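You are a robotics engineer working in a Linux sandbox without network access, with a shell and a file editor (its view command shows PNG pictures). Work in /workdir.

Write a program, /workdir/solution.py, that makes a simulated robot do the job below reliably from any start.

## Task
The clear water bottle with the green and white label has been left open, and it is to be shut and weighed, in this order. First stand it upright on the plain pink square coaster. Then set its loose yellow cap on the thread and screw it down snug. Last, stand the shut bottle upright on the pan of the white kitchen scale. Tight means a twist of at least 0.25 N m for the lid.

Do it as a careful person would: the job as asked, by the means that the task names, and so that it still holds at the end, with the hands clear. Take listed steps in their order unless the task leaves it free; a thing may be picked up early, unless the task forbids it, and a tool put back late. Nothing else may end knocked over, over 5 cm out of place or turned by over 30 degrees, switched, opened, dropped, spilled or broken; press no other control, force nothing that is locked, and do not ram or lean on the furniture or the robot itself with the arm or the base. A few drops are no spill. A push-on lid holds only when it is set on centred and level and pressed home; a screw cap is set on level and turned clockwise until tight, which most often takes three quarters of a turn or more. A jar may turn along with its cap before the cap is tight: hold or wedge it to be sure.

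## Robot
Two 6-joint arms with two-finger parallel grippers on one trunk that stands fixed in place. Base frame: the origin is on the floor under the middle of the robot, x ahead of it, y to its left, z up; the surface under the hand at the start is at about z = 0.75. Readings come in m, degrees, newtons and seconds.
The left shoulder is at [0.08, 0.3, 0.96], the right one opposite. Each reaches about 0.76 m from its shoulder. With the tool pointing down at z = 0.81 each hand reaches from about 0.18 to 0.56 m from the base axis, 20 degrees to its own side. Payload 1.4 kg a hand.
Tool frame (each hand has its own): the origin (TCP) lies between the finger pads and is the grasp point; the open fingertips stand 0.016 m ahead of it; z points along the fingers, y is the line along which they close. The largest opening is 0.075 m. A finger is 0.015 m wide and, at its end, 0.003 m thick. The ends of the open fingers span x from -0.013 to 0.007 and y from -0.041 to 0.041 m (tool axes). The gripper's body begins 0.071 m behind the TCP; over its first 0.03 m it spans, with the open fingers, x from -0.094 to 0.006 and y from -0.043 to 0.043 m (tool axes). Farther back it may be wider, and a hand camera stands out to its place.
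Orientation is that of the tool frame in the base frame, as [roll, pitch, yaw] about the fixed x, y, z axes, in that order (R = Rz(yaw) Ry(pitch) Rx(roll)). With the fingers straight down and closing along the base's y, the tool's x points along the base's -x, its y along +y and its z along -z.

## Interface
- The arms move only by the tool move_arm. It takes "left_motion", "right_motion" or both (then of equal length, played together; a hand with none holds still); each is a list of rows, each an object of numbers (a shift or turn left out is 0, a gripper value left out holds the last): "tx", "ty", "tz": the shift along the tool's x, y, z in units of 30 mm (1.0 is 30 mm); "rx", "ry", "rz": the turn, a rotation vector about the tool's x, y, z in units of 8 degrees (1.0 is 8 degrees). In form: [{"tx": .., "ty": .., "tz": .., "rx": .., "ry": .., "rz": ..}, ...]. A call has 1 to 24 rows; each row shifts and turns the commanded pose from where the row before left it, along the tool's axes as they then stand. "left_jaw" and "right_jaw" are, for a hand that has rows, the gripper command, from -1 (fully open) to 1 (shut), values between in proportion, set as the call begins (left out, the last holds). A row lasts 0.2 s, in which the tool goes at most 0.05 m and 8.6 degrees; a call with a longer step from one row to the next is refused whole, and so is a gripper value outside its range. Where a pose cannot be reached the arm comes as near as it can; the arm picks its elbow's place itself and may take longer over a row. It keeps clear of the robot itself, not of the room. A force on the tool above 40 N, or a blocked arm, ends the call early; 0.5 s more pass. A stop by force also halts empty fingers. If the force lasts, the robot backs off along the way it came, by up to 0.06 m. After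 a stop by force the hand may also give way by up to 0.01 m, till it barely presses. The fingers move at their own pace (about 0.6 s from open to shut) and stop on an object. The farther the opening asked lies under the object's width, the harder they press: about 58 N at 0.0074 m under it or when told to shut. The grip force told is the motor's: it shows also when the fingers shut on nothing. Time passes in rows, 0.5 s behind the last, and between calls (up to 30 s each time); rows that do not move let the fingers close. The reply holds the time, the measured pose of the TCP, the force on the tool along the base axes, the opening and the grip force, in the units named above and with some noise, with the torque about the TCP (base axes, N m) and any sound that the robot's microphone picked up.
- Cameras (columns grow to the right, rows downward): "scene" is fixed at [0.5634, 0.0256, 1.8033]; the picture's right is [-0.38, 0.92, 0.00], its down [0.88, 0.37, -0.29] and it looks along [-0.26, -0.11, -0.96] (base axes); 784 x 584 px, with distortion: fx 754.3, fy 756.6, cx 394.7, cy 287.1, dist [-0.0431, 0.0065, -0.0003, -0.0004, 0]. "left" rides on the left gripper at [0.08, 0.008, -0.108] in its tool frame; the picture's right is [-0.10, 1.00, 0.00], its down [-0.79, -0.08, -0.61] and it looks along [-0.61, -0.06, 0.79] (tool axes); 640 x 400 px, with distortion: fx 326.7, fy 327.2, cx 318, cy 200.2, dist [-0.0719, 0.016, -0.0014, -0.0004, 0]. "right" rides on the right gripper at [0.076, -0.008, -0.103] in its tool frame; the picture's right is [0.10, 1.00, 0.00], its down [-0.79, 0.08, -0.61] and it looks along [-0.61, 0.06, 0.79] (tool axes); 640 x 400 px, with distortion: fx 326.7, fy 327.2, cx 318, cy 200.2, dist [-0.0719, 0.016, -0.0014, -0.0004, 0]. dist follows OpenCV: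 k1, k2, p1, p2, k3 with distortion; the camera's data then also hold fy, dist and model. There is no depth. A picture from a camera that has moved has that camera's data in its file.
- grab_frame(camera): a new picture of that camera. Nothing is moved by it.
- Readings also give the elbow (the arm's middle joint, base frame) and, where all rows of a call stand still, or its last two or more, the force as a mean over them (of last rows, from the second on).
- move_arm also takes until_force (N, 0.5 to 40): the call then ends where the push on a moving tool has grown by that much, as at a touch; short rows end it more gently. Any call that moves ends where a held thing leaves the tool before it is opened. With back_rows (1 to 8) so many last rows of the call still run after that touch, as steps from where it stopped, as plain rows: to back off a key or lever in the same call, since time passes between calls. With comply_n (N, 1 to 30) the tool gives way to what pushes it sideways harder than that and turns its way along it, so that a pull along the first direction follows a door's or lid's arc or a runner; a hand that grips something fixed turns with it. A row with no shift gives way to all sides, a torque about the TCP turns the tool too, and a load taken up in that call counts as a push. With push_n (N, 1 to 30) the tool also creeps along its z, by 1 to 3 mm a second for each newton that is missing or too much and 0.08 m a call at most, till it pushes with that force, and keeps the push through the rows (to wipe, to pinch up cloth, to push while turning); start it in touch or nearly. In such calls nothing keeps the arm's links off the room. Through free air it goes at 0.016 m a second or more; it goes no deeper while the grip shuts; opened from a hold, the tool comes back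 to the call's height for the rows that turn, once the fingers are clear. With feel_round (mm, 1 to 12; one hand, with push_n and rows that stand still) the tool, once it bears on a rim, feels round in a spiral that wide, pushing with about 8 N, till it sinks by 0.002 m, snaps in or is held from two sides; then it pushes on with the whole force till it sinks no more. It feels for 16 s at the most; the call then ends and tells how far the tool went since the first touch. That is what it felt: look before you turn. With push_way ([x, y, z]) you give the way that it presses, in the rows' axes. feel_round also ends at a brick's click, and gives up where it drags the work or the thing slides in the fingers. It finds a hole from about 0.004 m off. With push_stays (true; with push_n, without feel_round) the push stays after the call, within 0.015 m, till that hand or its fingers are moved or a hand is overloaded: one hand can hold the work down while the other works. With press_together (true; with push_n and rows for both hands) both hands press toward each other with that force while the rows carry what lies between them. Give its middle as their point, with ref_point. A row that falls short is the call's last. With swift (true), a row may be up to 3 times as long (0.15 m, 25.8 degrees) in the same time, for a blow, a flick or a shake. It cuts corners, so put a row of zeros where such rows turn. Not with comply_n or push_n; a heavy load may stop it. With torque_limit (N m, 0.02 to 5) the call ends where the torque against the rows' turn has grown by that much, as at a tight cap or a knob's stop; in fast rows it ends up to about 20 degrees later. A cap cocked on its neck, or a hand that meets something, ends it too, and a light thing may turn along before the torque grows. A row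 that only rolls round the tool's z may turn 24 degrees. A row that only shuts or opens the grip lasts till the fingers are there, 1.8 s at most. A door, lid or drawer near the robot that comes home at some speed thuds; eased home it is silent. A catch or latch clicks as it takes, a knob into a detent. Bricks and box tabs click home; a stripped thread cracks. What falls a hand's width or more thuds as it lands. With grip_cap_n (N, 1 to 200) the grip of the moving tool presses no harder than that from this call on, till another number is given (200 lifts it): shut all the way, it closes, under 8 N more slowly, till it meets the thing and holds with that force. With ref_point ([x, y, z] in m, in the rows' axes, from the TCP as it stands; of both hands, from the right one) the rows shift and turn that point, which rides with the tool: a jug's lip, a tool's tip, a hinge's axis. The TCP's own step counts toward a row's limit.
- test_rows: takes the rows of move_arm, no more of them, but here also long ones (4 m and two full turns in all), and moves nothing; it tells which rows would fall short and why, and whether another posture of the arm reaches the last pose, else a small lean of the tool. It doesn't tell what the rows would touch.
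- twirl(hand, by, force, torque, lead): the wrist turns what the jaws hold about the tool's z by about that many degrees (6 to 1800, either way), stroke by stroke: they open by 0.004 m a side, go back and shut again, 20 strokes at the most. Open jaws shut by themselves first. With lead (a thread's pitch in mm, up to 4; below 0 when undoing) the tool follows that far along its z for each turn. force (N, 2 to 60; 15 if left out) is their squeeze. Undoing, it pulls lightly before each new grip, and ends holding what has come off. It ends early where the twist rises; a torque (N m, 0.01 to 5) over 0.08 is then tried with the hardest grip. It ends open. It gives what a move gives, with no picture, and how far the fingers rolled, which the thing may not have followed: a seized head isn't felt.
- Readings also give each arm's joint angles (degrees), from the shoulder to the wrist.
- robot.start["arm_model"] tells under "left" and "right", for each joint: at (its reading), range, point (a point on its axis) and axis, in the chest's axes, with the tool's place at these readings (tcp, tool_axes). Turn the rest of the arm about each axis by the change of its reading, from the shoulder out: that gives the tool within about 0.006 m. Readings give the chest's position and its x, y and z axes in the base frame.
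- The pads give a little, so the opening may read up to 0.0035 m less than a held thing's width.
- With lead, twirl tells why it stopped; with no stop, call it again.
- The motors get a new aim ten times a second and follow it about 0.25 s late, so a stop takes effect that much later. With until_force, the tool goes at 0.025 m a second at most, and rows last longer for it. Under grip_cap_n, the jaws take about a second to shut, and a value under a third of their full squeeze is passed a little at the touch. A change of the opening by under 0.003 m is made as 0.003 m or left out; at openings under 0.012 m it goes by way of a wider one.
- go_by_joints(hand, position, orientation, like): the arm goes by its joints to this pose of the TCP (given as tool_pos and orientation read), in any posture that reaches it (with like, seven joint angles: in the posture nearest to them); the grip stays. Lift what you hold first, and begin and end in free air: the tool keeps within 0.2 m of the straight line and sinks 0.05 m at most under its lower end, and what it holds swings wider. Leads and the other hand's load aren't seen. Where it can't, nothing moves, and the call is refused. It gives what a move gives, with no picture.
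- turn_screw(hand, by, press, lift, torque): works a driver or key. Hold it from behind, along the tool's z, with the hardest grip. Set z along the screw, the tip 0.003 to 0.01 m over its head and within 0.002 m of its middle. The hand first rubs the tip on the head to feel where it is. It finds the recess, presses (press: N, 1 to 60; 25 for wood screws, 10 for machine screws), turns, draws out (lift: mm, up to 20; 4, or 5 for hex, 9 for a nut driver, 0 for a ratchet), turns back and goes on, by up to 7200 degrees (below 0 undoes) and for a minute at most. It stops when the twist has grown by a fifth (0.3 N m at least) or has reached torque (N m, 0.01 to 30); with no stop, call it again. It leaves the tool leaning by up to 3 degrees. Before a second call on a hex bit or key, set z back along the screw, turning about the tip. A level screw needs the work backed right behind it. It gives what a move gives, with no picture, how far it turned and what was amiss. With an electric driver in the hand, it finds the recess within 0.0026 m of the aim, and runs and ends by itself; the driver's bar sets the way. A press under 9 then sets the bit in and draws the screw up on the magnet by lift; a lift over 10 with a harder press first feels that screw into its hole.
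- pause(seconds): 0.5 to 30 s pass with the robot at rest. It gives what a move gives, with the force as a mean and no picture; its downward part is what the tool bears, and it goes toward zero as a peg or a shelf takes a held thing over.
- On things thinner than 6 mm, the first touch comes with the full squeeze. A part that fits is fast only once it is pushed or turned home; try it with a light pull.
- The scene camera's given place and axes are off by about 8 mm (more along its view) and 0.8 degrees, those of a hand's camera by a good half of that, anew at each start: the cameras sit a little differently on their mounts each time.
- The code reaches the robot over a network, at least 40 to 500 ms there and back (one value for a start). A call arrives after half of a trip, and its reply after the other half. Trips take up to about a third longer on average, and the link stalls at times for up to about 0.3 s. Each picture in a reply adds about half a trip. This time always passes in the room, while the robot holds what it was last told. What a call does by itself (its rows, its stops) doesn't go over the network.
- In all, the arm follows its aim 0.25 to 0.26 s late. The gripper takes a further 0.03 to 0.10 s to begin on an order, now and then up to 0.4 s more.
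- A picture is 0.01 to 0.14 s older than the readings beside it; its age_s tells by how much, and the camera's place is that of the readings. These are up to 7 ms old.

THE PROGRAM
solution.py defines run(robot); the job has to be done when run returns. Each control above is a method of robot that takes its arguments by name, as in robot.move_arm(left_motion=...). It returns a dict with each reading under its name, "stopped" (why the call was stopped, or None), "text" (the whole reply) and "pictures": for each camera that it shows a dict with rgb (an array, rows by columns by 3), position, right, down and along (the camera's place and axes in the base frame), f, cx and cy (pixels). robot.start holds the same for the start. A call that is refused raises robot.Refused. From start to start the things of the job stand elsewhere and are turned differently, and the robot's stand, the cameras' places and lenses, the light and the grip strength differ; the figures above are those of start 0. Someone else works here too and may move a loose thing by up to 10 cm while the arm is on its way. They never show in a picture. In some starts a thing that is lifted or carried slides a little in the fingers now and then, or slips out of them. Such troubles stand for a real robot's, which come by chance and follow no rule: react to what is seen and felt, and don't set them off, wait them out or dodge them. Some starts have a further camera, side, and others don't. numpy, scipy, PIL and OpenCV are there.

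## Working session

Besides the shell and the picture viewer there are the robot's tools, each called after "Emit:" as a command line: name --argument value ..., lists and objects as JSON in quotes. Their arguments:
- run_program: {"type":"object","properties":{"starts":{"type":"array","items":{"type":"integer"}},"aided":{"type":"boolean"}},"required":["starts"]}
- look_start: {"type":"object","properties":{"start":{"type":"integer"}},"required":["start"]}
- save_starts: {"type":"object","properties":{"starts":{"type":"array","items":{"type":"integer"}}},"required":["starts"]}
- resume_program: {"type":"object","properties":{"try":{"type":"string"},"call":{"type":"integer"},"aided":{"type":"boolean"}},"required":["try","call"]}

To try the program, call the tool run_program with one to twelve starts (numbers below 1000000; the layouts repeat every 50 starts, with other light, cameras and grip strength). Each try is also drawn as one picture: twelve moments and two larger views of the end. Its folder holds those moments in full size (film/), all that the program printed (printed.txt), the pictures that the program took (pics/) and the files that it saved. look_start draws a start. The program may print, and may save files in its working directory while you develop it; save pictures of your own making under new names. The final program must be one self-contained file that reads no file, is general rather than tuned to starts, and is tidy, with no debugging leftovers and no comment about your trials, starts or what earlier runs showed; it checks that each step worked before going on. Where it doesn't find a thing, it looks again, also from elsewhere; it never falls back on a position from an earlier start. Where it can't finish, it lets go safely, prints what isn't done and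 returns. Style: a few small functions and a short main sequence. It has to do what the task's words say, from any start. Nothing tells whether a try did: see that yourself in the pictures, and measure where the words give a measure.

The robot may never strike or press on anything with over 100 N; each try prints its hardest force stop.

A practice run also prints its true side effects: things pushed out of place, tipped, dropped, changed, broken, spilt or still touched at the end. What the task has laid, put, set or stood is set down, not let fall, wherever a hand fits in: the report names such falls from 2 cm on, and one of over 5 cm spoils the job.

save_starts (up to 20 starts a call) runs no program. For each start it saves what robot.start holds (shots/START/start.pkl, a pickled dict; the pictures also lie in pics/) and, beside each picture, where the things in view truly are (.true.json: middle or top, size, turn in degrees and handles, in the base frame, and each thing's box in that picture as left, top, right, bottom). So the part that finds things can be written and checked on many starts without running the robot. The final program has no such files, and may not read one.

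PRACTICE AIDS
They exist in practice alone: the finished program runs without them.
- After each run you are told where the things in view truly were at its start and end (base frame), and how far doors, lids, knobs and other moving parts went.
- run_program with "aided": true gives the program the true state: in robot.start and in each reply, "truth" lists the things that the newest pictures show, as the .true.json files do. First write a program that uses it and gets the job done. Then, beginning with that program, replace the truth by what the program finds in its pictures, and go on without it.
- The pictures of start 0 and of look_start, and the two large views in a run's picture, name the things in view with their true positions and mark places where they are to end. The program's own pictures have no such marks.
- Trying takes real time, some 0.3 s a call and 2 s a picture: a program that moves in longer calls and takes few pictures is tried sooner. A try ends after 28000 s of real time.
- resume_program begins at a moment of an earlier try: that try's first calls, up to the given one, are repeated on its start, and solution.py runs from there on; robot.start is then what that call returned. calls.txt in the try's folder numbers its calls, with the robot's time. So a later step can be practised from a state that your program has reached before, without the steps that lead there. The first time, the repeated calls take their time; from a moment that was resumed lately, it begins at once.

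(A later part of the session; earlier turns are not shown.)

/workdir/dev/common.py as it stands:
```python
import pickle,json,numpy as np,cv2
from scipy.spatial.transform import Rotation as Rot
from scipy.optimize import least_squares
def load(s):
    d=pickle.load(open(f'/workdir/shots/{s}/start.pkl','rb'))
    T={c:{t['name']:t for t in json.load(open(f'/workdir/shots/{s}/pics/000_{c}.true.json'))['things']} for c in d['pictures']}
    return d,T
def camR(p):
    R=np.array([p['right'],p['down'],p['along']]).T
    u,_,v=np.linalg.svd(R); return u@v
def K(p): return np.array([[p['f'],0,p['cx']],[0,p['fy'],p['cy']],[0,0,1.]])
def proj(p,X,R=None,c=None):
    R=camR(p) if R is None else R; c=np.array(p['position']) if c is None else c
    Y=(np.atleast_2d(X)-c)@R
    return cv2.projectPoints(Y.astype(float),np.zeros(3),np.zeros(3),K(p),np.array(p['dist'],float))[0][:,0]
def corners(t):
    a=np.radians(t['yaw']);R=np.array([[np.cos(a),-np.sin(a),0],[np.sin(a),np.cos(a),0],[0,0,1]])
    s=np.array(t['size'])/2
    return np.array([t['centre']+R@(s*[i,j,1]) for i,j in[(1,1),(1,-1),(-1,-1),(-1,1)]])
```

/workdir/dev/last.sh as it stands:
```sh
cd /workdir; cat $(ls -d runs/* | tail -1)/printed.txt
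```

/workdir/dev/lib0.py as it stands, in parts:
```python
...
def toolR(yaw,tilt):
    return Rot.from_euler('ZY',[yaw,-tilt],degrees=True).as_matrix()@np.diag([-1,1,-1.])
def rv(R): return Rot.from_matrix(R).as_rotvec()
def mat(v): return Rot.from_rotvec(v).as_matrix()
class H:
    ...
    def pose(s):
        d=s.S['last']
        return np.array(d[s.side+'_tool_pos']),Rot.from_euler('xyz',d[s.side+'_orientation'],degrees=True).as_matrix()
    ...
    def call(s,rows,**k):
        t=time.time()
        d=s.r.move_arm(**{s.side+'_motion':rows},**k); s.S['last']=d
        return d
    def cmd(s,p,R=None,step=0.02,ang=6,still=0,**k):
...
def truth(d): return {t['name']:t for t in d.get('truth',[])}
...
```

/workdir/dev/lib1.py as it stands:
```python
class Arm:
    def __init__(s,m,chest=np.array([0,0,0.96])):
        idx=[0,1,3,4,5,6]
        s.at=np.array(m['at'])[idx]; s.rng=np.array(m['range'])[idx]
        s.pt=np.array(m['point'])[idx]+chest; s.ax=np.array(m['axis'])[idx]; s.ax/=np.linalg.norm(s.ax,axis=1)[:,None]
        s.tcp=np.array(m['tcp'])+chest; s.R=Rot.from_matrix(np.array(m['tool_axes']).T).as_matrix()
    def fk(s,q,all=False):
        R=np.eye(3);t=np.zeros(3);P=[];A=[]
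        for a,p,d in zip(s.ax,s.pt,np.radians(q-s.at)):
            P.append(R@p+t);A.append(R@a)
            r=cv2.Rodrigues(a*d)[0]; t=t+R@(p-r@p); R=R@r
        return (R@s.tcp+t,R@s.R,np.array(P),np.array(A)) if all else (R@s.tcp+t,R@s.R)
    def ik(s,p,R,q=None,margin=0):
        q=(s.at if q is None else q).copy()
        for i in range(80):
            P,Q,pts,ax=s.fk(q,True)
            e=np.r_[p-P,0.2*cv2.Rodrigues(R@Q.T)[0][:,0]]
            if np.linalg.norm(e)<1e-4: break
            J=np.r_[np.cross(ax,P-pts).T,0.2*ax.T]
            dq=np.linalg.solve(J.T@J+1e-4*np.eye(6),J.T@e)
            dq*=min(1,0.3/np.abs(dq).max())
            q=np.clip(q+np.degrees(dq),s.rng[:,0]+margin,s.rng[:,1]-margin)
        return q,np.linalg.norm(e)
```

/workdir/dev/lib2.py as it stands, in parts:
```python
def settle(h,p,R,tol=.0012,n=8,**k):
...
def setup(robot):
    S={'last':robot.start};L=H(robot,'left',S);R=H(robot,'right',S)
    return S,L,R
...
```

View /workdir/pics/a.png

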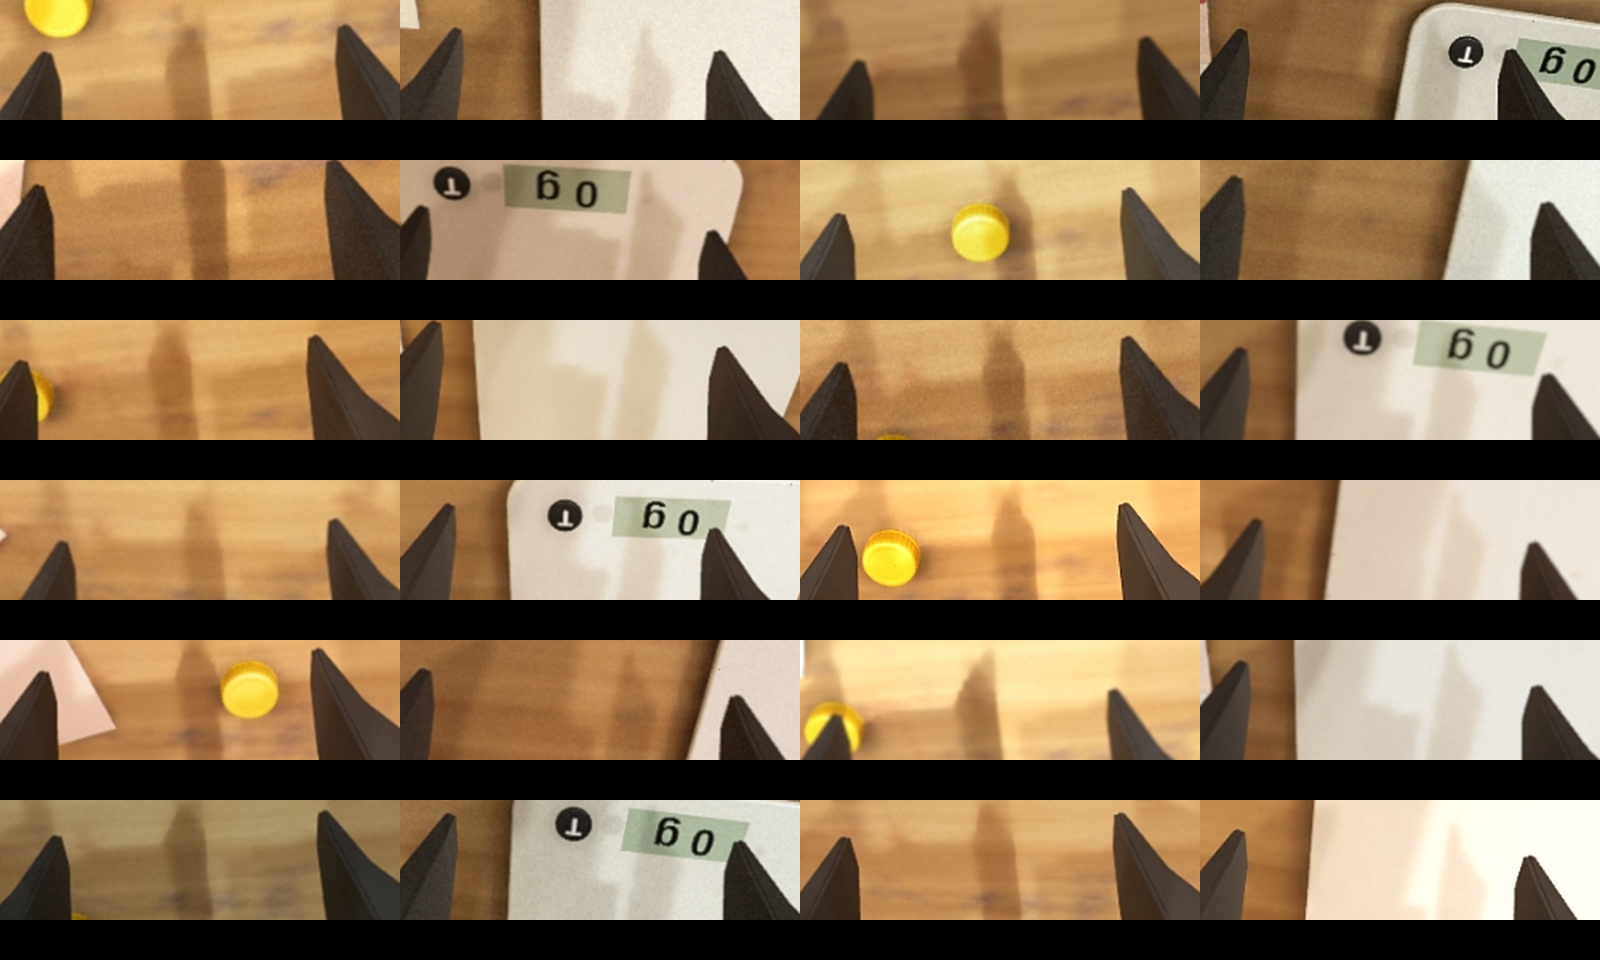

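```bash
cd /workdir; python3 -c "
from PIL import Image
W=Image.new('RGB',(1700,1000))
a=Image.open('runs/005_start1/pics/009_right.png').rotate(180).crop((220,50,400,400)).resize((514,1000),Image.LANCZOS);W.paste(a,(0,0))
a=Image.open('runs/005_start1/pics/065_left.png').rotate(180).crop((255,170,385,320)).resize((867,1000),Image.BICUBIC);W.paste(a,(520,0))
a=Image.open('runs/005_start1/pics/006_right.png').rotate(180).crop((290,110,360,180)).resize((310,310),Image.BICUBIC);W.paste(a,(1390,0))
import glob
f=sorted(glob.glob('runs/007_start1/pics/*left.png'))
a=Image.open(f[-1]).rotate(180).crop((255,170,385,300)).resize((310,310),Image.BICUBIC);W.paste(a,(1390,320))
f=sorted(glob.glob('runs/006_start1/pics/*left.png'))
a=Image.open(f[-2]).rotate(180).crop((255,170,385,300)).resize((310,310),Image.BICUBIC);W.paste(a,(1390,640))
W.save('pics/a.png')"
```

```text
(no output)
```

View /workdir/pics/a.png

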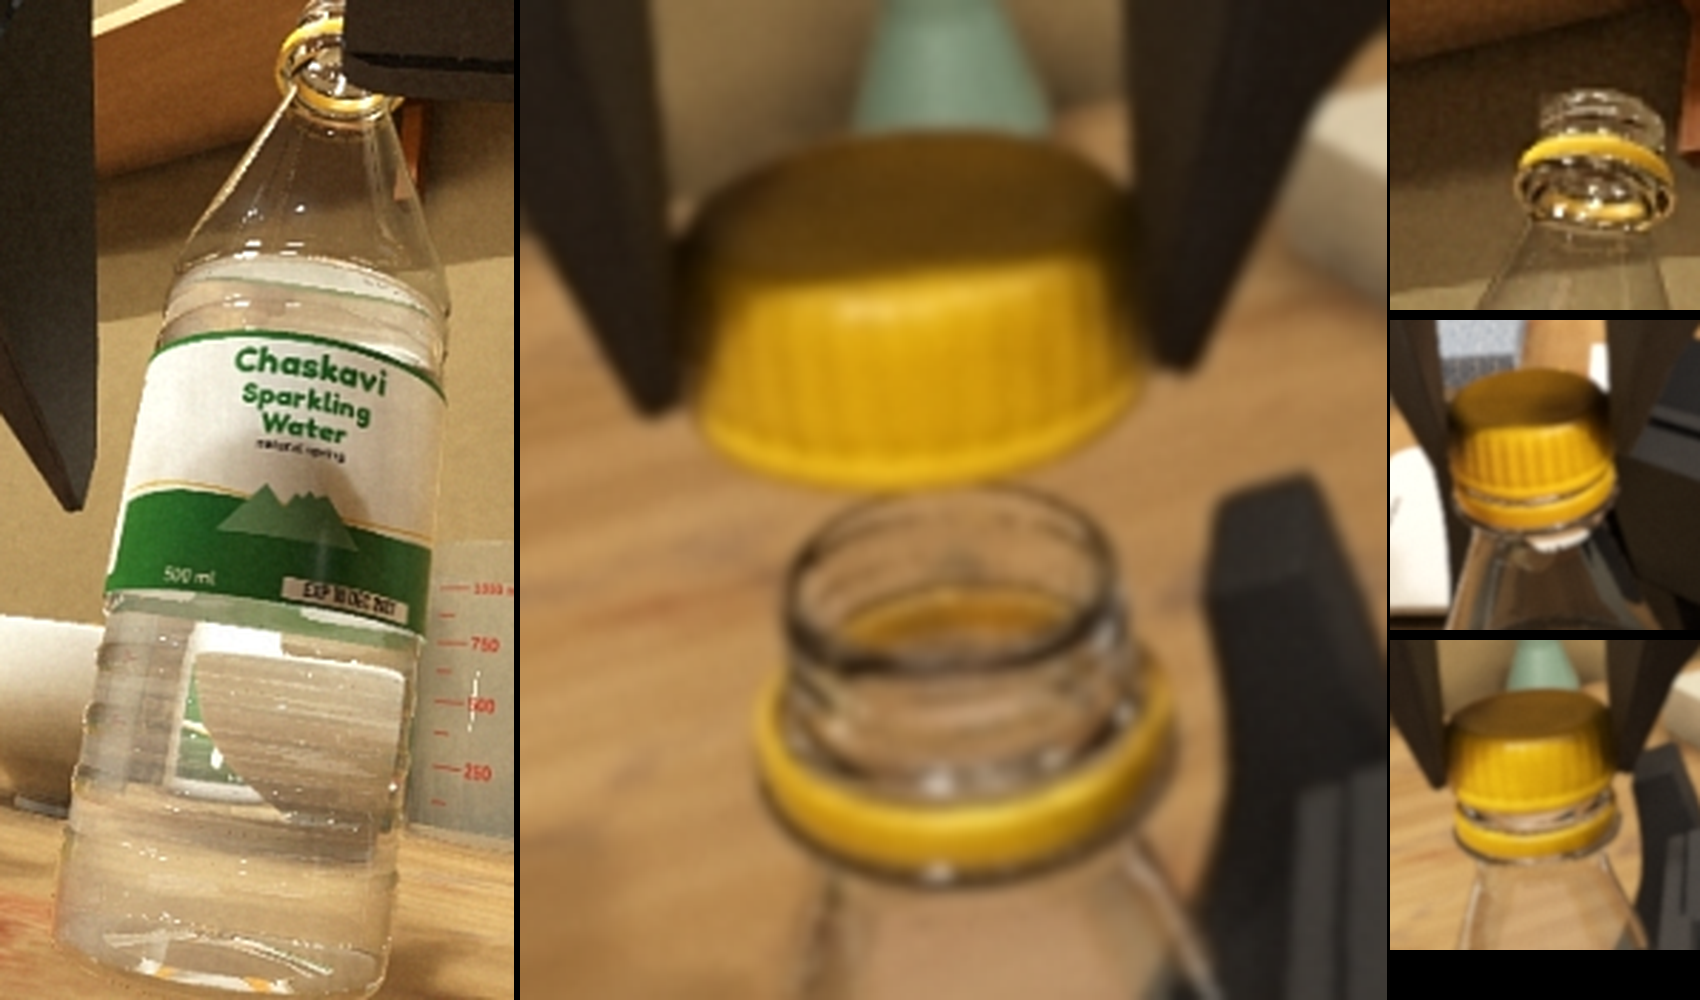

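```bash
cd /workdir; cat > dev/p6.py <<'E'
import io,contextlib
def run(robot):
    S,L,R=setup(robot)
    L.cp,L.cR,R.cp,R.cR,m=pickle.load(open('/workdir/dev/state.pkl','rb'))
    for h in (L,R): h.A=Arm(m[h.side])
    L.rep=lambda:0
    L.cmd(L.cp);T=truth(S['last']);P,Q0=L.pose()
    b=np.array(T['water bottle']['centre']);c=np.array(T['lid']['centre'])
    inh=Q0.T@(c-P); u=Q0[:,2]*[1,1,0];u/=np.linalg.norm(u);v=np.cross([0,0,1],u)
    for du,dv,tu,tv in [(0,0,0,0),(1,0,0,0),(2,0,0,0),(3,0,0,0),(4,0,0,0),(-1,0,0,0),(-2,0,0,0),(-3,0,0,0),(0,1.5,0,0),(0,3,0,0),(0,-1.5,0,0),(0,-3,0,0),(0,0,4,0),(0,0,0,4),(0,0,0,-4),(0,0,8,0),(0,0,0,8),(0,0,0,-8)]:
        Q=mat(np.radians(u*tu+v*tv))@Q0
        b=np.array(truth(S['last'])['water bottle']['centre'])
        g=np.r_[b[:2],.975]+(u*du+v*dv)*1e-3-Q@inh
        with contextlib.redirect_stdout(io.StringIO()): settle(L,g,Q,tol=.0008)
        T=truth(S['last']);o=np.array(T['lid']['centre'])-T['water bottle']['centre'];P0=L.pose()[0];out=[]
        t0=T['lid']['tilt']
        for i in range(5):
            d=L.cmd(L.cp+[0,0,-.005]);T=truth(d);P=L.pose()[0]-P0
            out.append(f"{T['lid']['centre'][2]*1e3:.0f}/{T['lid']['tilt']}({P@u*1e3:.1f},{P@v*1e3:.1f})")
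        print((du,dv,tu,tv),'true off %.1f %.1f'%(o@u*1e3,o@v*1e3),t0,*out,d['left_wrist_force'][2])
        L.cmd(L.cp+[0,0,.04],step=.005)
        T=truth(S['last']);P,Q=L.pose();print('      after',T['lid']['centre'][2],T['lid']['tilt'],T['water bottle']['centre'],np.round((Q.T@(T['lid']['centre']-P)-inh)*1e3,1))
E
cat dev/lib0.py dev/lib1.py dev/lib2.py dev/p6.py > solution.py
```

```text
(no output)
```

Emit:
resume_program --try "005_start1" --call 56 --aided true

```text
start 1: the program ran to its end; ended at 288 s after 229 calls; force stops 0; side effects: coaster was pushed out of place; bottle is still touched; bottle/cap is still touched; picture: runs/008_start1/film.png
truly, at the start (base frame, m): water bottle middle [0.681, 0.06, 0.856], turned -51.0 degrees; pink pulp coaster middle [0.478, 0.065, 0.751], turned -114.0 degrees; kitchen scale pan top [0.551, -0.2, 0.768], turned -90.0 degrees; kitchen scale tare button middle [0.447, -0.255, 0.769], slid to -0.0 (shut 0.0, open 0.002); lid middle [0.533, 0.27, 0.756], turned -90.0 degrees; pink cards in an open sleeve middle [0.42, -0.45, 0.751], turned -90.0 degrees; kitchen scale middle [0.533, -0.2, 0.759], turned -90.0 degrees; right bench drawer middle [0.528, -0.264, 0.63], slid to 0.0 (shut 0.0, open 0.36); middle bench drawer middle [0.528, 0.351, 0.63], slid to 0.0 (shut 0.0, open 0.36); sponge middle [0.65, 0.215, 0.766]; rough cream art board middle [0.655, 0.36, 0.751], turned -88.0 degrees; blue wave gift box lid middle [0.64, -0.49, 0.779], turned -88.0 degrees; blue wave gift box middle [0.64, -0.49, 0.77], turned -88.0 degrees; blank art board middle [0.66, 0.51, 0.751], turned -92.0 degrees
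truly, at the end (base frame, m): water bottle middle [0.492, 0.065, 0.857], turned -51.0 degrees; pink pulp coaster middle [0.409, 0.086, 0.751], turned -120.0 degrees; kitchen scale pan top [0.551, -0.2, 0.768], turned -90.0 degrees; lid middle [0.493, 0.062, 0.981], turned -99.0 degrees; sponge middle [0.65, 0.215, 0.766]; kitchen scale middle [0.533, -0.2, 0.759], turned -90.0 degrees; kitchen scale tare button middle [0.447, -0.255, 0.769], slid to -0.0 (shut 0.0, open 0.002); rough cream art board middle [0.655, 0.36, 0.751], turned -88.0 degrees; middle bench drawer middle [0.528, 0.351, 0.63], slid to 0.0 (shut 0.0, open 0.36); rinsing bowl middle [0.83, 0.23, 0.784], turned -90.0 degrees; right bench drawer middle [0.528, -0.264, 0.63], slid to 0.0 (shut 0.0, open 0.36)
truly, parts that move: kitchen scale tare button slides from 0 (shut) to 2 (open) mm: -0 at the start, -0 to -0 on the way, -0 at the end; right bench drawer slides from 0 (shut) to 360 (open) mm: 0 at the start, 0 to 0 on the way, 0 at the end; middle bench drawer slides from 0 (shut) to 360 (open) mm: 0 at the start, 0 to 0 on the way, 0 at the end
] [ 1.2 -1.3 -0.4]
(4, 0, 0, 0) true off 2.5 -1.2 3 974/3(1.6,0.6) 969/3(2.9,-0.4) 969/2(5.3,-0.3) 969/1(5.3,-0.4) 969/1(7.4,-0.5) 7.9
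      after 0.994 3 [0.493, 0.065, 0.857] [ 1.1 -1.9  0.1]
(-1, 0, 0, 0) true off -1.6 -1.6 1 971/1(0.1,0.4) 969/1(0.1,-0.5) 969/2(0.3,-1.5) 969/2(0.7,-0.1) 969/3(1.0,0.1) 6.5
      after 0.999 2 [0.493, 0.065, 0.857] [ 0.  -2.6 -0.4]
(-2, 0, 0, 0) true off -3.8 -1.3 1 973/1(0.6,0.2) 969/2(1.9,-0.3) 969/2(2.3,-0.7) 969/3(3.0,-1.0) 969/3(3.5,-0.6) 7.9
      after 0.99 2 [0.493, 0.065, 0.857] [ 0.5 -0.1 -0. ]
(-3, 0, 0, 0) true off -3.5 -2.2 1 972/2(0.8,-0.6) 969/2(1.3,-0.5) 969/3(1.4,-0.6) 969/3(1.5,-0.3) 969/4(1.9,-0.2) 8.1
      after 0.998 3 [0.493, 0.065, 0.857] [ 0.7 -2.  -0.7]
(0, 1.5, 0, 0) true off 0.0 0.0 2 974/2(1.8,0.3) 968/2(1.0,0.5) 963/0(0.9,-0.0) 963/0(0.8,-0.2) 963/0(0.9,-0.3) 6.1
      after 0.998 1 [0.493, 0.064, 0.857] [ 0.5 -1.4 -0.2]
(0, 3, 0, 0) true off -2.2 0.3 0 972/0(0.3,0.2) 963/1(-0.3,-0.5) 963/1(0.3,-0.9) 963/0(0.7,-0.3) 963/0(1.5,-0.7) 6.3
      after 0.991 1 [0.493, 0.064, 0.857] [ 0.9 -3.2 -0.4]
(0, -1.5, 0, 0) true off -0.3 -2.2 1 970/1(0.5,0.1) 970/2(1.5,0.3) 970/0(2.4,0.2) 970/0(4.2,0.2) 970/0(5.6,0.2) 8.1
      after 0.988 3 [0.494, 0.063, 0.857] [ 0.9 -1.2 -0.3]
(0, -3, 0, 0) true off -0.6 -4.4 3 970/3(0.1,-0.4) 970/2(1.7,-0.9) 970/1(2.0,-0.6) 970/0(4.4,-1.0) 970/0(4.7,-0.9) 6.2
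      after 0.998 1 [0.495, 0.063, 0.857] [ 0.6 -2.  -0.1]
(0, 0, 4, 0) true off -0.9 -0.3 5 972/5(-0.5,-0.3) 970/5(-1.2,-0.2) 964/5(-0.6,-0.1) 964/4(0.4,-0.3) 964/4(0.4,-0.4) 4.3
      after 1.0 4 [0.494, 0.063, 0.857] [-0.1 -0.9 -0.7]
(0, 0, 0, 4) true off -0.3 -2.2 6 974/5(0.9,-1.0) 971/5(2.1,-0.6) 970/4(2.7,-1.2) 970/3(3.3,-1.2) 970/2(5.0,-1.7) 8.8
      after 0.99 5 [0.494, 0.062, 0.857] [ 0.2 -2.4 -0.1]
(0, 0, 0, -4) true off -0.3 -2.2 4 972/3(0.0,0.9) 970/3(0.5,0.2) 970/3(1.3,-0.3) 970/2(1.6,-0.1) 969/1(2.3,0.1) 8.1
      after 0.989 2 [0.494, 0.062, 0.857] [ 0.4 -2.2 -1.1]
(0, 0, 8, 0) true off 1.6 -1.6 10 977/10(0.9,-0.4) 971/10(0.8,-0.4) 968/10(1.1,0.1) 968/10(1.6,-0.2) 968/11(2.2,0.1) 5.8
      after 0.997 11 [0.494, 0.062, 0.857] [ 0.4 -0.6 -1.6]
(0, 0, 0, 8) true off -0.6 -1.3 16 973/15(0.7,-0.1) 973/15(0.7,-0.6) 973/14(1.2,-0.3) 973/13(1.5,-0.3) 972/13(1.6,-0.4) 8.0
      after 0.995 15 [0.495, 0.062, 0.857] [-0.8 -2.5 -0.9]
(0, 0, 0, -8) true off -0.6 -1.3 1 972/1(0.8,-0.8) 969/2(2.0,-0.6) 963/1(1.2,-0.7) 963/0(2.5,-0.9) 963/0(3.5,-0.8) 8.6
      after 0.981 2 [0.492, 0.065, 0.857] [ 1.2 -1.2 -1.1]
```

```bash
bash /workdir/dev/last.sh | cut -c1-170 | head -12
```

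```text
(0, 0, 0, 0) true off 0.3 -0.9 1 967/1(-1.0,0.4) 963/0(-0.6,-0.4) 963/0(0.2,-0.2) 963/0(0.2,-0.6) 963/0(0.6,-0.4) 7.5
      after 0.992 1 [0.491, 0.065, 0.857] [ 0.6 -0.2  0.6]
(1, 0, 0, 0) true off 0.0 0.0 1 977/1(3.7,-0.5) 970/1(3.0,-1.1) 970/0(5.1,-1.4) 970/0(6.1,-1.6) 970/0(7.3,-1.6) 8.0
      after 0.991 2 [0.492, 0.065, 0.857] [ 0.6 -0.5  0.3]
(2, 0, 0, 0) true off 0.6 -1.9 3 972/3(1.3,-0.5) 970/2(2.0,-0.9) 970/2(2.8,-1.5) 970/1(3.9,-1.2) 970/1(6.0,-1.8) 6.6
      after 0.992 2 [0.493, 0.065, 0.857] [ 1.1 -1.5 -0.2]
(3, 0, 0, 0) true off 0.6 -1.9 3 969/2(2.4,-0.5) 969/2(3.6,-1.1) 969/1(4.5,-1.1) 969/0(6.2,-0.9) 969/0(8.4,-1.7) 9.0
      after 0.987 3 [0.493, 0.065, 0.857] [ 1.2 -1.3 -0.4]
(4, 0, 0, 0) true off 2.5 -1.2 3 974/3(1.6,0.6) 969/3(2.9,-0.4) 969/2(5.3,-0.3) 969/1(5.3,-0.4) 969/1(7.4,-0.5) 7.9
      after 0.994 3 [0.493, 0.065, 0.857] [ 1.1 -1.9  0.1]
(-1, 0, 0, 0) true off -1.6 -1.6 1 971/1(0.1,0.4) 969/1(0.1,-0.5) 969/2(0.3,-1.5) 969/2(0.7,-0.1) 969/3(1.0,0.1) 6.5
      after 0.999 2 [0.493, 0.065, 0.857] [ 0.  -2.6 -0.4]
```

```bash
cd /workdir; cat > dev/p7.py <<'E'
import io,contextlib
def run(robot):
    S,L,R=setup(robot)
    L.cp,L.cR,R.cp,R.cR,m=pickle.load(open('/workdir/dev/state.pkl','rb'))
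    for h in (L,R): h.A=Arm(m[h.side])
    L.rep=lambda:0
    L.cmd(L.cp);T=truth(S['last']);P,Q0=L.pose()
    b=np.array(T['water bottle']['centre']);c=np.array(T['lid']['centre'])
    inh=Q0.T@(c-P); u=Q0[:,2]*[1,1,0];u/=np.linalg.norm(u);v=np.cross([0,0,1],u)
    for k,(du,dv) in enumerate([(2,0),(-3,0),(0,4),(0,-2),(3,3),(-3,3),(-4,-1),(4,0)]):
        Q=Q0
        b=np.array(truth(S['last'])['water bottle']['centre'])
        g=np.r_[b[:2],.973]+(u*du+v*dv)*1e-3-Q@inh
        with contextlib.redirect_stdout(io.StringIO()): settle(L,g,Q,tol=.001)
        T=truth(S['last']);o=np.array(T['lid']['centre'])-T['water bottle']['centre'];P0=L.pose()[0];t=S['last']['time_s']
        d=L.call([{'tx':0.}]*3,push_n=4,feel_round=5,push_way=list(map(float,Q.T@[0,0,-1])));T=truth(d);P=L.pose()[0]
        if k==0: print([l for l in d['text'].split('\n') if not l.startswith(('right','chest','head'))],list(d))
        print((du,dv),'true off %.1f %.1f'%(o@u*1e3,o@v*1e3),'dt %.0f'%(d['time_s']-t),T['lid']['centre'][2],T['lid']['tilt'],d['left_wrist_force'],d['stopped'],np.round((P-P0)*1e3,1))
        L.cp,L.cR=L.pose()
        L.cmd(L.cp+[0,0,.035],step=.005)
        T=truth(S['last']);P,Q=L.pose();print('      after',T['lid']['centre'][2],T['lid']['tilt'],T['water bottle']['centre'],np.round((Q.T@(T['lid']['centre']-P)-inh)*1e3,1),'err',np.round((P-L.cp)*1e3,1))
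        d=robot.go_by_joints(hand='left',position=list(map(float,P)),orientation=S['last']['left_orientation']);S['last']=d;L.cp,L.cR=P,Q
        print('      gbj',np.round((L.pose()[0]-P)*1e3,1),d['time_s']-t)
E
cat dev/lib0.py dev/lib1.py dev/lib2.py dev/p7.py > solution.py
```

```text
(no output)
```

Emit:
resume_program --try "005_start1" --call 56 --aided true

```text
start 1: the program ran to its end; ended at 283 s after 84 calls; force stops 0; side effects: coaster was pushed out of place; bottle is still touched; bottle/cap is still touched; picture: runs/009_start1/film.png
truly, at the start (base frame, m): water bottle middle [0.681, 0.06, 0.856], turned -51.0 degrees; pink pulp coaster middle [0.478, 0.065, 0.751], turned -114.0 degrees; kitchen scale pan top [0.551, -0.2, 0.768], turned -90.0 degrees; kitchen scale tare button middle [0.447, -0.255, 0.769], slid to -0.0 (shut 0.0, open 0.002); lid middle [0.533, 0.27, 0.756], turned -90.0 degrees; pink cards in an open sleeve middle [0.42, -0.45, 0.751], turned -90.0 degrees; kitchen scale middle [0.533, -0.2, 0.759], turned -90.0 degrees; right bench drawer middle [0.528, -0.264, 0.63], slid to 0.0 (shut 0.0, open 0.36); middle bench drawer middle [0.528, 0.351, 0.63], slid to 0.0 (shut 0.0, open 0.36); sponge middle [0.65, 0.215, 0.766]; rough cream art board middle [0.655, 0.36, 0.751], turned -88.0 degrees; blue wave gift box lid middle [0.64, -0.49, 0.779], turned -88.0 degrees; blue wave gift box middle [0.64, -0.49, 0.77], turned -88.0 degrees; blank art board middle [0.66, 0.51, 0.751], turned -92.0 degrees
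truly, at the end (base frame, m): water bottle middle [0.488, 0.07, 0.857], turned -49.0 degrees; pink pulp coaster middle [0.409, 0.086, 0.751], turned -120.0 degrees; kitchen scale pan top [0.551, -0.2, 0.768], turned -90.0 degrees; lid middle [0.484, 0.07, 0.964], turned -100.0 degrees; sponge middle [0.65, 0.215, 0.766]; kitchen scale middle [0.533, -0.2, 0.759], turned -90.0 degrees; kitchen scale tare button middle [0.447, -0.255, 0.769], slid to -0.0 (shut 0.0, open 0.002); rough cream art board middle [0.655, 0.36, 0.751], turned -88.0 degrees; middle bench drawer middle [0.528, 0.351, 0.63], slid to 0.0 (shut 0.0, open 0.36); rinsing bowl middle [0.83, 0.23, 0.784], turned -90.0 degrees; right bench drawer middle [0.528, -0.264, 0.63], slid to 0.0 (shut 0.0, open 0.36)
truly, parts that move: kitchen scale tare button slides from 0 (shut) to 2 (open) mm: -0 at the start, -0 to -0 on the way, -0 at the end; right bench drawer slides from 0 (shut) to 360 (open) mm: 0 at the start, 0 to 0 on the way, 0 at the end; middle bench drawer slides from 0 (shut) to 360 (open) mm: 0 at the start, 0 to 0 on the way, 0 at the end
'left_finger_gap: 0.0308', 'left_finger_force: 17.3', 'left_joint angles: [28.9, 23.7, 0.0, 82.2, 36.2, 94.8, 9.0]', 'left_elbow: [0.1699, 0.2391, 1.2021]', "left joints allow a turn about the tool's z of: [130.0, -110.0]", 'the left tool went since the first touch: [0.0075, 0.0002, -0.0044]'] ['stopped', 'text', 'time_s', 'left_tool_pos', 'left_orientation', 'left_wrist_force', 'left_mean force', 'left_torque', 'left_finger_gap', 'left_finger_force', 'left_joint angles', 'left_elbow', 'right_tool_pos', 'right_orientation', 'right_wrist_force', 'right_mean force', 'right_torque', 'right_finger_gap', 'right_finger_force', 'right_joint angles', 'right_elbow',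 "left joints allow a turn about the tool's z of", 'the left tool went since the first touch', 'chest position', 'chest axes', 'head pan, tilt', 'truth', 'pictures']
(2, 0) true off 1.3 -0.6 dt 18 0.967 18 [0.7, -1.0, 4.2] None [ 9.6  0.7 -8.3]
      after 0.971 23 [0.489, 0.068, 0.857] [ 1.4 -2.3 -1.4] err [-10.1   6.7 -29.2]
      gbj [ 0.5 -1.1  0.9] 20.599999999999994
(-3, 0) true off -6.3 -0.1 dt 17 0.973 19 [5.1, -2.5, 7.4] None [-0.8  0.  -3.8]
      after 0.974 28 [0.491, 0.067, 0.857] [ 1.8 -1.7 -1.2] err [-23.7  11.7 -31.2]
      gbj [-0.2 -0.3  0. ] 20.200000000000003
(0, 4) true off -1.6 1.6 dt 17 0.974 20 [3.8, -3.8, 7.5] None [-2.1  1.4 -2.6]
      after 0.98 27 [0.491, 0.067, 0.857] [ 1.2 -2.5 -1.7] err [-18.1  13.9 -27.3]
      gbj [-0.4 -0.5  0.6] 20.39999999999999
(0, -2) true off -1.9 -0.6 dt 17 0.974 17 [3.3, -2.1, 7.0] None [-3.1  0.  -3.9]
      after 0.976 25 [0.492, 0.065, 0.857] [ 0.5 -0.4 -1.5] err [-21.6   9.3 -30.5]
      gbj [0.5 0.4 1. ] 20.099999999999994
(3, 3) true off 1.9 0.6 dt 18 0.963 0 [-6.9, 2.1, 6.6] None [ -1.5  -0.4 -16.2]
      after 0.963 1 [0.493, 0.065, 0.857] [-2.2 -3.2 -2.5] err [ -3.    2.3 -32.7]
      gbj [-0.1 -1.1  0.3] 21.299999999999983
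(-3, 3) true off -1.0 2.8 dt 18 0.969 2 [-3.4, 3.7, 8.3] None [  5.   -3.7 -10.3]
      after 0.97 6 [0.494, 0.065, 0.857] [-2.8  0.7 -3.4] err [ -4.8   1.4 -32.3]
      gbj [0.6 0.4 0.3] 20.900000000000006
(-4, -1) true off -3.8 -1.3 dt 18 0.97 1 [4.3, -3.0, 5.9] None [ -1.8  -1.5 -10.7]
      after 0.972 7 [0.492, 0.066, 0.857] [-3.  -0.  -3.1] err [-21.1   9.7 -30.2]
      gbj [0.8 0.  0. ] 20.700000000000017
(4, 0) true off 2.9 -2.2 dt 20 0.97 2 [-0.2, -0.2, 6.6] None [ -2.7   1.7 -11.5]
      after 0.964 2 [0.488, 0.07, 0.857] [-3.4 -1.  -3.1] err [-10.2   5.8 -39.3]
      gbj [ 0.8 -0.9  0.6] 22.600000000000023
```

```bash
bash /workdir/dev/last.sh | cut -c1-1200 | head -3
```

```text
['time_s: 86.2', 'left_tool_pos: [0.4939, 0.0687, 0.9759]', 'left_orientation: [-177.7, 38.1, 162.6]', 'left_wrist_force: [0.7, -1.0, 4.2]', 'left_mean force: [1.44, -1.39, 6.57]', 'left_torque: [0.0, -0.1, 0.06]', 'left_finger_gap: 0.0308', 'left_finger_force: 17.3', 'left_joint angles: [28.9, 23.7, 0.0, 82.2, 36.2, 94.8, 9.0]', 'left_elbow: [0.1699, 0.2391, 1.2021]', "left joints allow a turn about the tool's z of: [130.0, -110.0]", 'the left tool went since the first touch: [0.0075, 0.0002, -0.0044]'] ['stopped', 'text', 'time_s', 'left_tool_pos', 'left_orientation', 'left_wrist_force', 'left_mean force', 'left_torque', 'left_finger_gap', 'left_finger_force', 'left_joint angles', 'left_elbow', 'right_tool_pos', 'right_orientation', 'right_wrist_force', 'right_mean force', 'right_torque', 'right_finger_gap', 'right_finger_force', 'right_joint angles', 'right_elbow', "left joints allow a turn about the tool's z of", 'the left tool went since the first touch', 'chest position', 'chest axes', 'head pan, tilt', 'truth', 'pictures']
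(2, 0) true off 1.3 -0.6 dt 18 0.967 18 [0.7, -1.0, 4.2] None [ 9.6  0.7 -8.3]
      after 0.971 23 [0.489, 0.068, 0.857] [ 1.4 -2.3 -1.4] err [-10.1   6.7 -29.2]
```

```bash
cd /workdir; cat > dev/p8.py <<'E'
def rows_to(h,poses):
    rows=[]
    for P,Q in poses:
        t=h.cR.T@(P-h.cp)/.03;r=np.degrees(rv(h.cR.T@Q))/8
        rows.append(dict(zip(['tx','ty','tz','rx','ry','rz'],map(float,np.r_[t,r]))));h.cp,h.cR=P,Q
    return rows
def run(robot):
    S,L,R=setup(robot); h=L;A=h.A=Arm(robot.start['arm_model']['left']);h.rep=lambda:0
    p=np.array([.47,.12,1.02]);Q=toolR(-25,35);h.cmd(np.array([.4,.3,1.0]),toolR(0,20));h.cmd(p,Q);q0,_=A.ik(p,Q)
    W=np.array([.25,.6,-.55,.5,.4,.25]);rng=np.random.default_rng(0)
    for name,amps in [('none',[]),('1.0',[1,-1,1,-1,.7,-.5]),('1.6',[1.6,-1.5,1.3,-1.1,.9,-.7,.5]),('2.5',[2.5,-2.2,1.9,-1.6,1.3,-1,.7,-.4]),('slow',[1.5,1.5,-1.3,-1.3,1.1,1.1,-.9,-.9,.7,.7,-.5,-.5]),('comp',None)]:
        E=[];F=[]
        for i in range(12):
            pt=p+rng.normal(0,.003,3);qt,_=A.ik(pt,Q,q0)
            if amps is None:
                qm,_=A.ik(*h.pose(),q0);e=qt-qm;qc=qt+np.abs(W)*np.clip(e/.15,-1,1)*.85
                poses=[A.fk(qm+np.abs(W)*np.clip(e/.15,-1,1)*.85+e*k/3) for k in(1,2,3)]
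            else: poses=[(pt,Q)]+[A.fk(qt+a*W) for a in amps]+[(pt,Q)]
            h.call(rows_to(h,poses));P,M=h.pose();E.append((P-pt)*1e3);F.append(A.ik(P,M,qt)[0]-qt)
        print(name,'mean',np.mean(E,0).round(2),'sd',np.std(E,0).round(2),'joint mean',np.mean(F,0).round(2),'sd',np.std(F,0).round(2))
E
cat dev/lib0.py dev/lib1.py dev/lib2.py dev/p8.py > solution.py
```

```text
(no output)
```

Emit:
run_program --starts '[2,5]'

```text
start 2: the program ran to its end; ended at 185 s after 74 calls; force stops 0; side effects: none; picture: runs/010_start2/film.png
truly, at the start (base frame, m): water bottle middle [0.651, -0.064, 0.856], turned 46.0 degrees; pink pulp coaster middle [0.439, 0.159, 0.751], turned -25.0 degrees; kitchen scale pan top [0.548, -0.304, 0.768], turned -90.0 degrees; kitchen scale tare button middle [0.444, -0.359, 0.769], slid to -0.0 (shut 0.0, open 0.002); kitchen scale middle [0.53, -0.304, 0.759], turned -90.0 degrees; lid middle [0.53, 0.166, 0.756], turned -90.0 degrees; pink cards in an open sleeve middle [0.47, -0.5, 0.751], turned -90.0 degrees; right bench drawer middle [0.578, -0.314, 0.63], slid to 0.0 (shut 0.0, open 0.36); middle bench drawer middle [0.578, 0.301, 0.63], slid to 0.0 (shut 0.0, open 0.36); rough cream art board middle [0.705, 0.31, 0.751], turned -88.0 degrees; sponge middle [0.7, 0.165, 0.766]; blank art board middle [0.71, 0.46, 0.751], turned -92.0 degrees; blue wave gift box lid middle [0.69, -0.54, 0.779], turned -88.0 degrees; blue wave gift box middle [0.69, -0.54, 0.77], turned -88.0 degrees
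truly, at the end (base frame, m): water bottle middle [0.651, -0.064, 0.856], turned 46.0 degrees; pink pulp coaster middle [0.439, 0.159, 0.751], turned -25.0 degrees; kitchen scale pan top [0.548, -0.304, 0.768], turned -90.0 degrees; kitchen scale tare button middle [0.444, -0.359, 0.769], slid to -0.0 (shut 0.0, open 0.002); kitchen scale middle [0.53, -0.304, 0.759], turned -90.0 degrees; pink cards in an open sleeve middle [0.47, -0.5, 0.751], turned -90.0 degrees; lid middle [0.53, 0.166, 0.756], turned -90.0 degrees; right bench drawer middle [0.578, -0.314, 0.63], slid to 0.0 (shut 0.0, open 0.36); sponge middle [0.7, 0.165, 0.766]; blue wave gift box lid middle [0.69, -0.54, 0.779], turned -88.0 degrees; blue wave gift box middle [0.69, -0.54, 0.77], turned -88.0 degrees; rough cream art board middle [0.705, 0.31, 0.751], turned -88.0 degrees; middle bench drawer middle [0.578, 0.301, 0.63], slid to 0.0 (shut 0.0, open 0.36)
truly, parts that move: kitchen scale tare button slides from 0 (shut) to 2 (open) mm: -0 at the start, -0 to -0 on the way, -0 at the end; right bench drawer slides from 0 (shut) to 360 (open) mm: 0 at the start, 0 to 0 on the way, 0 at the end; middle bench drawer slides from 0 (shut) to 360 (open) mm: 0 at the start, 0 to 0 on the way, 0 at the end
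none mean [-0.38  0.68 -0.73] sd [1.89 1.06 2.29] joint mean [-0.04 -0.09  0.24 -0.08  0.08  0.09] sd [0.2  0.53 0.49 0.24 0.15 0.2 ]
1.0 mean [-0.3   0.19 -1.67] sd [0.82 0.86 1.72] joint mean [-0.03  0.09  0.17 -0.03 -0.08 -0.06] sd [0.11 0.29 0.15 0.15 0.11 0.12]
1.6 mean [-0.34  0.45 -1.79] sd [0.4  0.43 1.59] joint mean [-0.04  0.07  0.22 -0.05 -0.   -0.01] sd [0.06 0.19 0.13 0.1  0.1  0.09]
2.5 mean [-0.34  1.   -1.72] sd [0.63 0.39 0.68] joint mean [-0.11 -0.01  0.32 -0.09 -0.07 -0.21] sd [0.04 0.12 0.2  0.22 0.07 0.08]
slow mean [-0.44  1.55 -2.1 ] sd [0.69 0.49 0.49] joint mean [-0.2  -0.09  0.52 -0.22 -0.16 -0.22] sd [0.06 0.13 0.17 0.1  0.11 0.09]
comp mean [-0.94  1.45 -1.9 ] sd [1.09 0.58 1.07] joint mean [-0.16 -0.22  0.65 -0.27 -0.11 -0.06] sd [0.07 0.19 0.28 0.29 0.11 0.09]

start 5: the program ran to its end; ended at 176 s after 74 calls; force stops 0; side effects: none; picture: runs/010_start5/film.png
truly, at the start (base frame, m): water bottle middle [0.558, -0.057, 0.856], turned 160.0 degrees; pink pulp coaster middle [0.464, 0.061, 0.751], turned 50.0 degrees; kitchen scale pan top [0.543, -0.25, 0.768], turned -90.0 degrees; kitchen scale tare button middle [0.439, -0.305, 0.769], slid to -0.0 (shut 0.0, open 0.002); kitchen scale middle [0.525, -0.25, 0.759], turned -90.0 degrees; lid middle [0.525, 0.22, 0.756], turned -90.0 degrees; pink cards in an open sleeve middle [0.42, -0.5, 0.751], turned -90.0 degrees; rough cream art board middle [0.655, 0.31, 0.751], turned -88.0 degrees; sponge middle [0.65, 0.165, 0.766]; blank art board middle [0.66, 0.46, 0.751], turned -92.0 degrees; blue wave gift box lid middle [0.64, -0.54, 0.779], turned -88.0 degrees; blue wave gift box middle [0.64, -0.54, 0.77], turned -88.0 degrees; blank art board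 middle [0.66, 0.61, 0.751], turned -87.0 degrees
truly, at the end (base frame, m): water bottle middle [0.558, -0.057, 0.856], turned 160.0 degrees; pink pulp coaster middle [0.464, 0.061, 0.751], turned 50.0 degrees; kitchen scale pan top [0.543, -0.25, 0.768], turned -90.0 degrees; kitchen scale tare button middle [0.439, -0.305, 0.769], slid to -0.0 (shut 0.0, open 0.002); kitchen scale middle [0.525, -0.25, 0.759], turned -90.0 degrees; pink cards in an open sleeve middle [0.42, -0.5, 0.751], turned -90.0 degrees; lid middle [0.525, 0.22, 0.756], turned -90.0 degrees; sponge middle [0.65, 0.165, 0.766]; blue wave gift box lid middle [0.64, -0.54, 0.779], turned -88.0 degrees; blue wave gift box middle [0.64, -0.54, 0.77], turned -88.0 degrees; rough cream art board middle [0.655, 0.31, 0.751], turned -88.0 degrees; rinsing bowl middle [0.83, 0.18, 0.784], turned -90.0 degrees
truly, parts that move: kitchen scale tare button slides from 0 (shut) to 2 (open) mm: -0 at the start, -0 to -0 on the way, -0 at the end
none mean [-0.72  0.93 -0.35] sd [1.75 1.25 2.7 ] joint mean [-0.02 -0.24  0.39 -0.14  0.18  0.09] sd [0.21 0.59 0.65 0.31 0.14 0.16]
1.0 mean [-0.19  0.6  -1.3 ] sd [0.76 0.87 1.59] joint mean [-0.11  0.02  0.21 -0.07 -0.15 -0.03] sd [0.14 0.23 0.18 0.16 0.14 0.1 ]
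1.6 mean [-0.25  0.91 -0.77] sd [0.5  0.57 1.13] joint mean [-0.12 -0.11  0.29 -0.13 -0.06  0.01] sd [0.09 0.16 0.17 0.18 0.12 0.11]
2.5 mean [ 0.02  1.31 -1.18] sd [0.36 0.62 0.62] joint mean [-0.19 -0.07  0.33 -0.19 -0.15 -0.17] sd [0.11 0.1  0.17 0.17 0.15 0.13]
slow mean [-0.69  1.71 -1.84] sd [0.25 0.47 1.62] joint mean [-0.22 -0.22  0.65 -0.29 -0.2  -0.15] sd [0.07 0.16 0.35 0.26 0.1  0.09]
comp mean [-0.77  2.3  -1.36] sd [1.19 1.12 3.03] joint mean [-0.29 -0.32  0.69 -0.28 -0.2  -0.2 ] sd [0.13 0.23 0.38 0.27 0.15 0.11]
```

```bash
cd /workdir/dev; cat > e4.py <<'E'
from common import *
from PIL import Image
np.set_printoptions(precision=1,suppress=True,linewidth=200)
out={}
for c,guess in [('left',[(231,174),(413,158)]),('right',[(226,160),(402,175)])]:
    for k,(u,v) in enumerate(guess):
        tips=[];acc=[]
        for s in range(40):
            d,T=load(s);g=d['pictures'][c]['rgb'].astype(np.float32)[...,0]
            w=g[v-30:v+50,u-40:u+40]; m=(w<0.5*(np.percentile(w,8)+np.percentile(w[:40],50))).astype(np.uint8)
            n,lab,st,_=cv2.connectedComponentsWithStats(m)
            ids=[i for i in range(1,n) if st[i,1]+st[i,3]==80]; i=max(ids,key=lambda i:st[i,4])
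            y=st[i,1];xs=np.nonzero(lab[y+1]==i)[0]
            if len(xs)>8: tips.append((np.nan,np.nan));continue
            t=(u-40+xs.mean(),v-30+y-.5);tips.append(t)
            acc.append(cv2.getRectSubPix(np.pad((lab==i).astype(np.float32),30),(61,81),(xs.mean()+30,y+30-.5+20)))
        tips=np.array(tips);out[c,k]=tips;M=np.median(acc,0)
        print(c,k,np.nanmedian(tips,0),np.nanstd(tips,0),np.isnan(tips[:,0]).sum(),[(r-20,np.nonzero(M[r]>.5)[0].min()-30.5,np.nonzero(M[r]>.5)[0].max()-29.5) for r in (21,25,30,35,40,45,50)].__repr__().replace('np.float64',''))
    X=[]
    for s in range(40):
        d,T=load(s);p=d['pictures'][c];px=np.array([out[c,0][s],out[c,1][s]])
        if np.isnan(px).any(): continue
        Q=Rot.from_euler('xyz',d[c+'_orientation'],degrees=True).as_matrix()
        r=np.c_[cv2.undistortPoints(px[:,None],K(p),p['dist'])[:,0],[1,1]]@(Q.T@camR(p)).T
        A=np.c_[-r[0],r[1]];t=np.linalg.lstsq(A,[0,.078,0],rcond=None)[0]
        X.append(np.r_[(t[0]*r[0]+t[1]*r[1])/2*1e3,(A@t-[0,.078,0])[[0,2]]*1e3])
    print(c,'tip mid from camera (tool axes)',np.median(X,0),np.std(X,0))
E
python3 e4.py
```

```text
left 0 [227.  168.5] [8.1 6.9] 1 [(1, (-2.5), (1.5)), (5, (-5.5), (4.5)), (10, (-9.5), (5.5)), (15, (-12.5), (7.5)), (20, (-16.5), (8.5)), (25, (-20.5), (9.5)), (30, (-23.5), (9.5))]
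left 1 [406.  154.5] [7.4 6.7] 1 [(1, (-1.5), (2.5)), (5, (-4.5), (5.5)), (10, (-4.5), (9.5)), (15, (-4.5), (14.5)), (20, (-4.5), (18.5)), (25, (-4.5), (22.5)), (30, (-4.5), (26.5))]
left tip mid from camera (tool axes) [-73.3  -7.9 122.9   0.1   0. ] [4.8 2.7 6.  0.3 0.2]
right 0 [227.1 153.5] [ 9.4 10.1] 0 [(1, (-2.5), (1.5)), (5, (-5.5), (4.5)), (10, (-9.5), (4.5)), (15, (-14.5), (5.5)), (20, (-17.5), (5.5)), (25, (-21.5), (5.5)), (30, (-25.5), (4.5))]
right 1 [407.  169.5] [8.8 8.3] 3 [(1, (-1.5), (2.5)), (5, (-4.5), (5.5)), (10, (-5.5), (9.5)), (15, (-7.5), (12.5)), (20, (-8.5), (16.5)), (25, (-8.5), (19.5)), (30, (-9.5), (23.5))]
right tip mid from camera (tool axes) [-71.9   7.4 122.1  -0.2  -0.1] [5.6 3.  8.  4.1 2.3]
```

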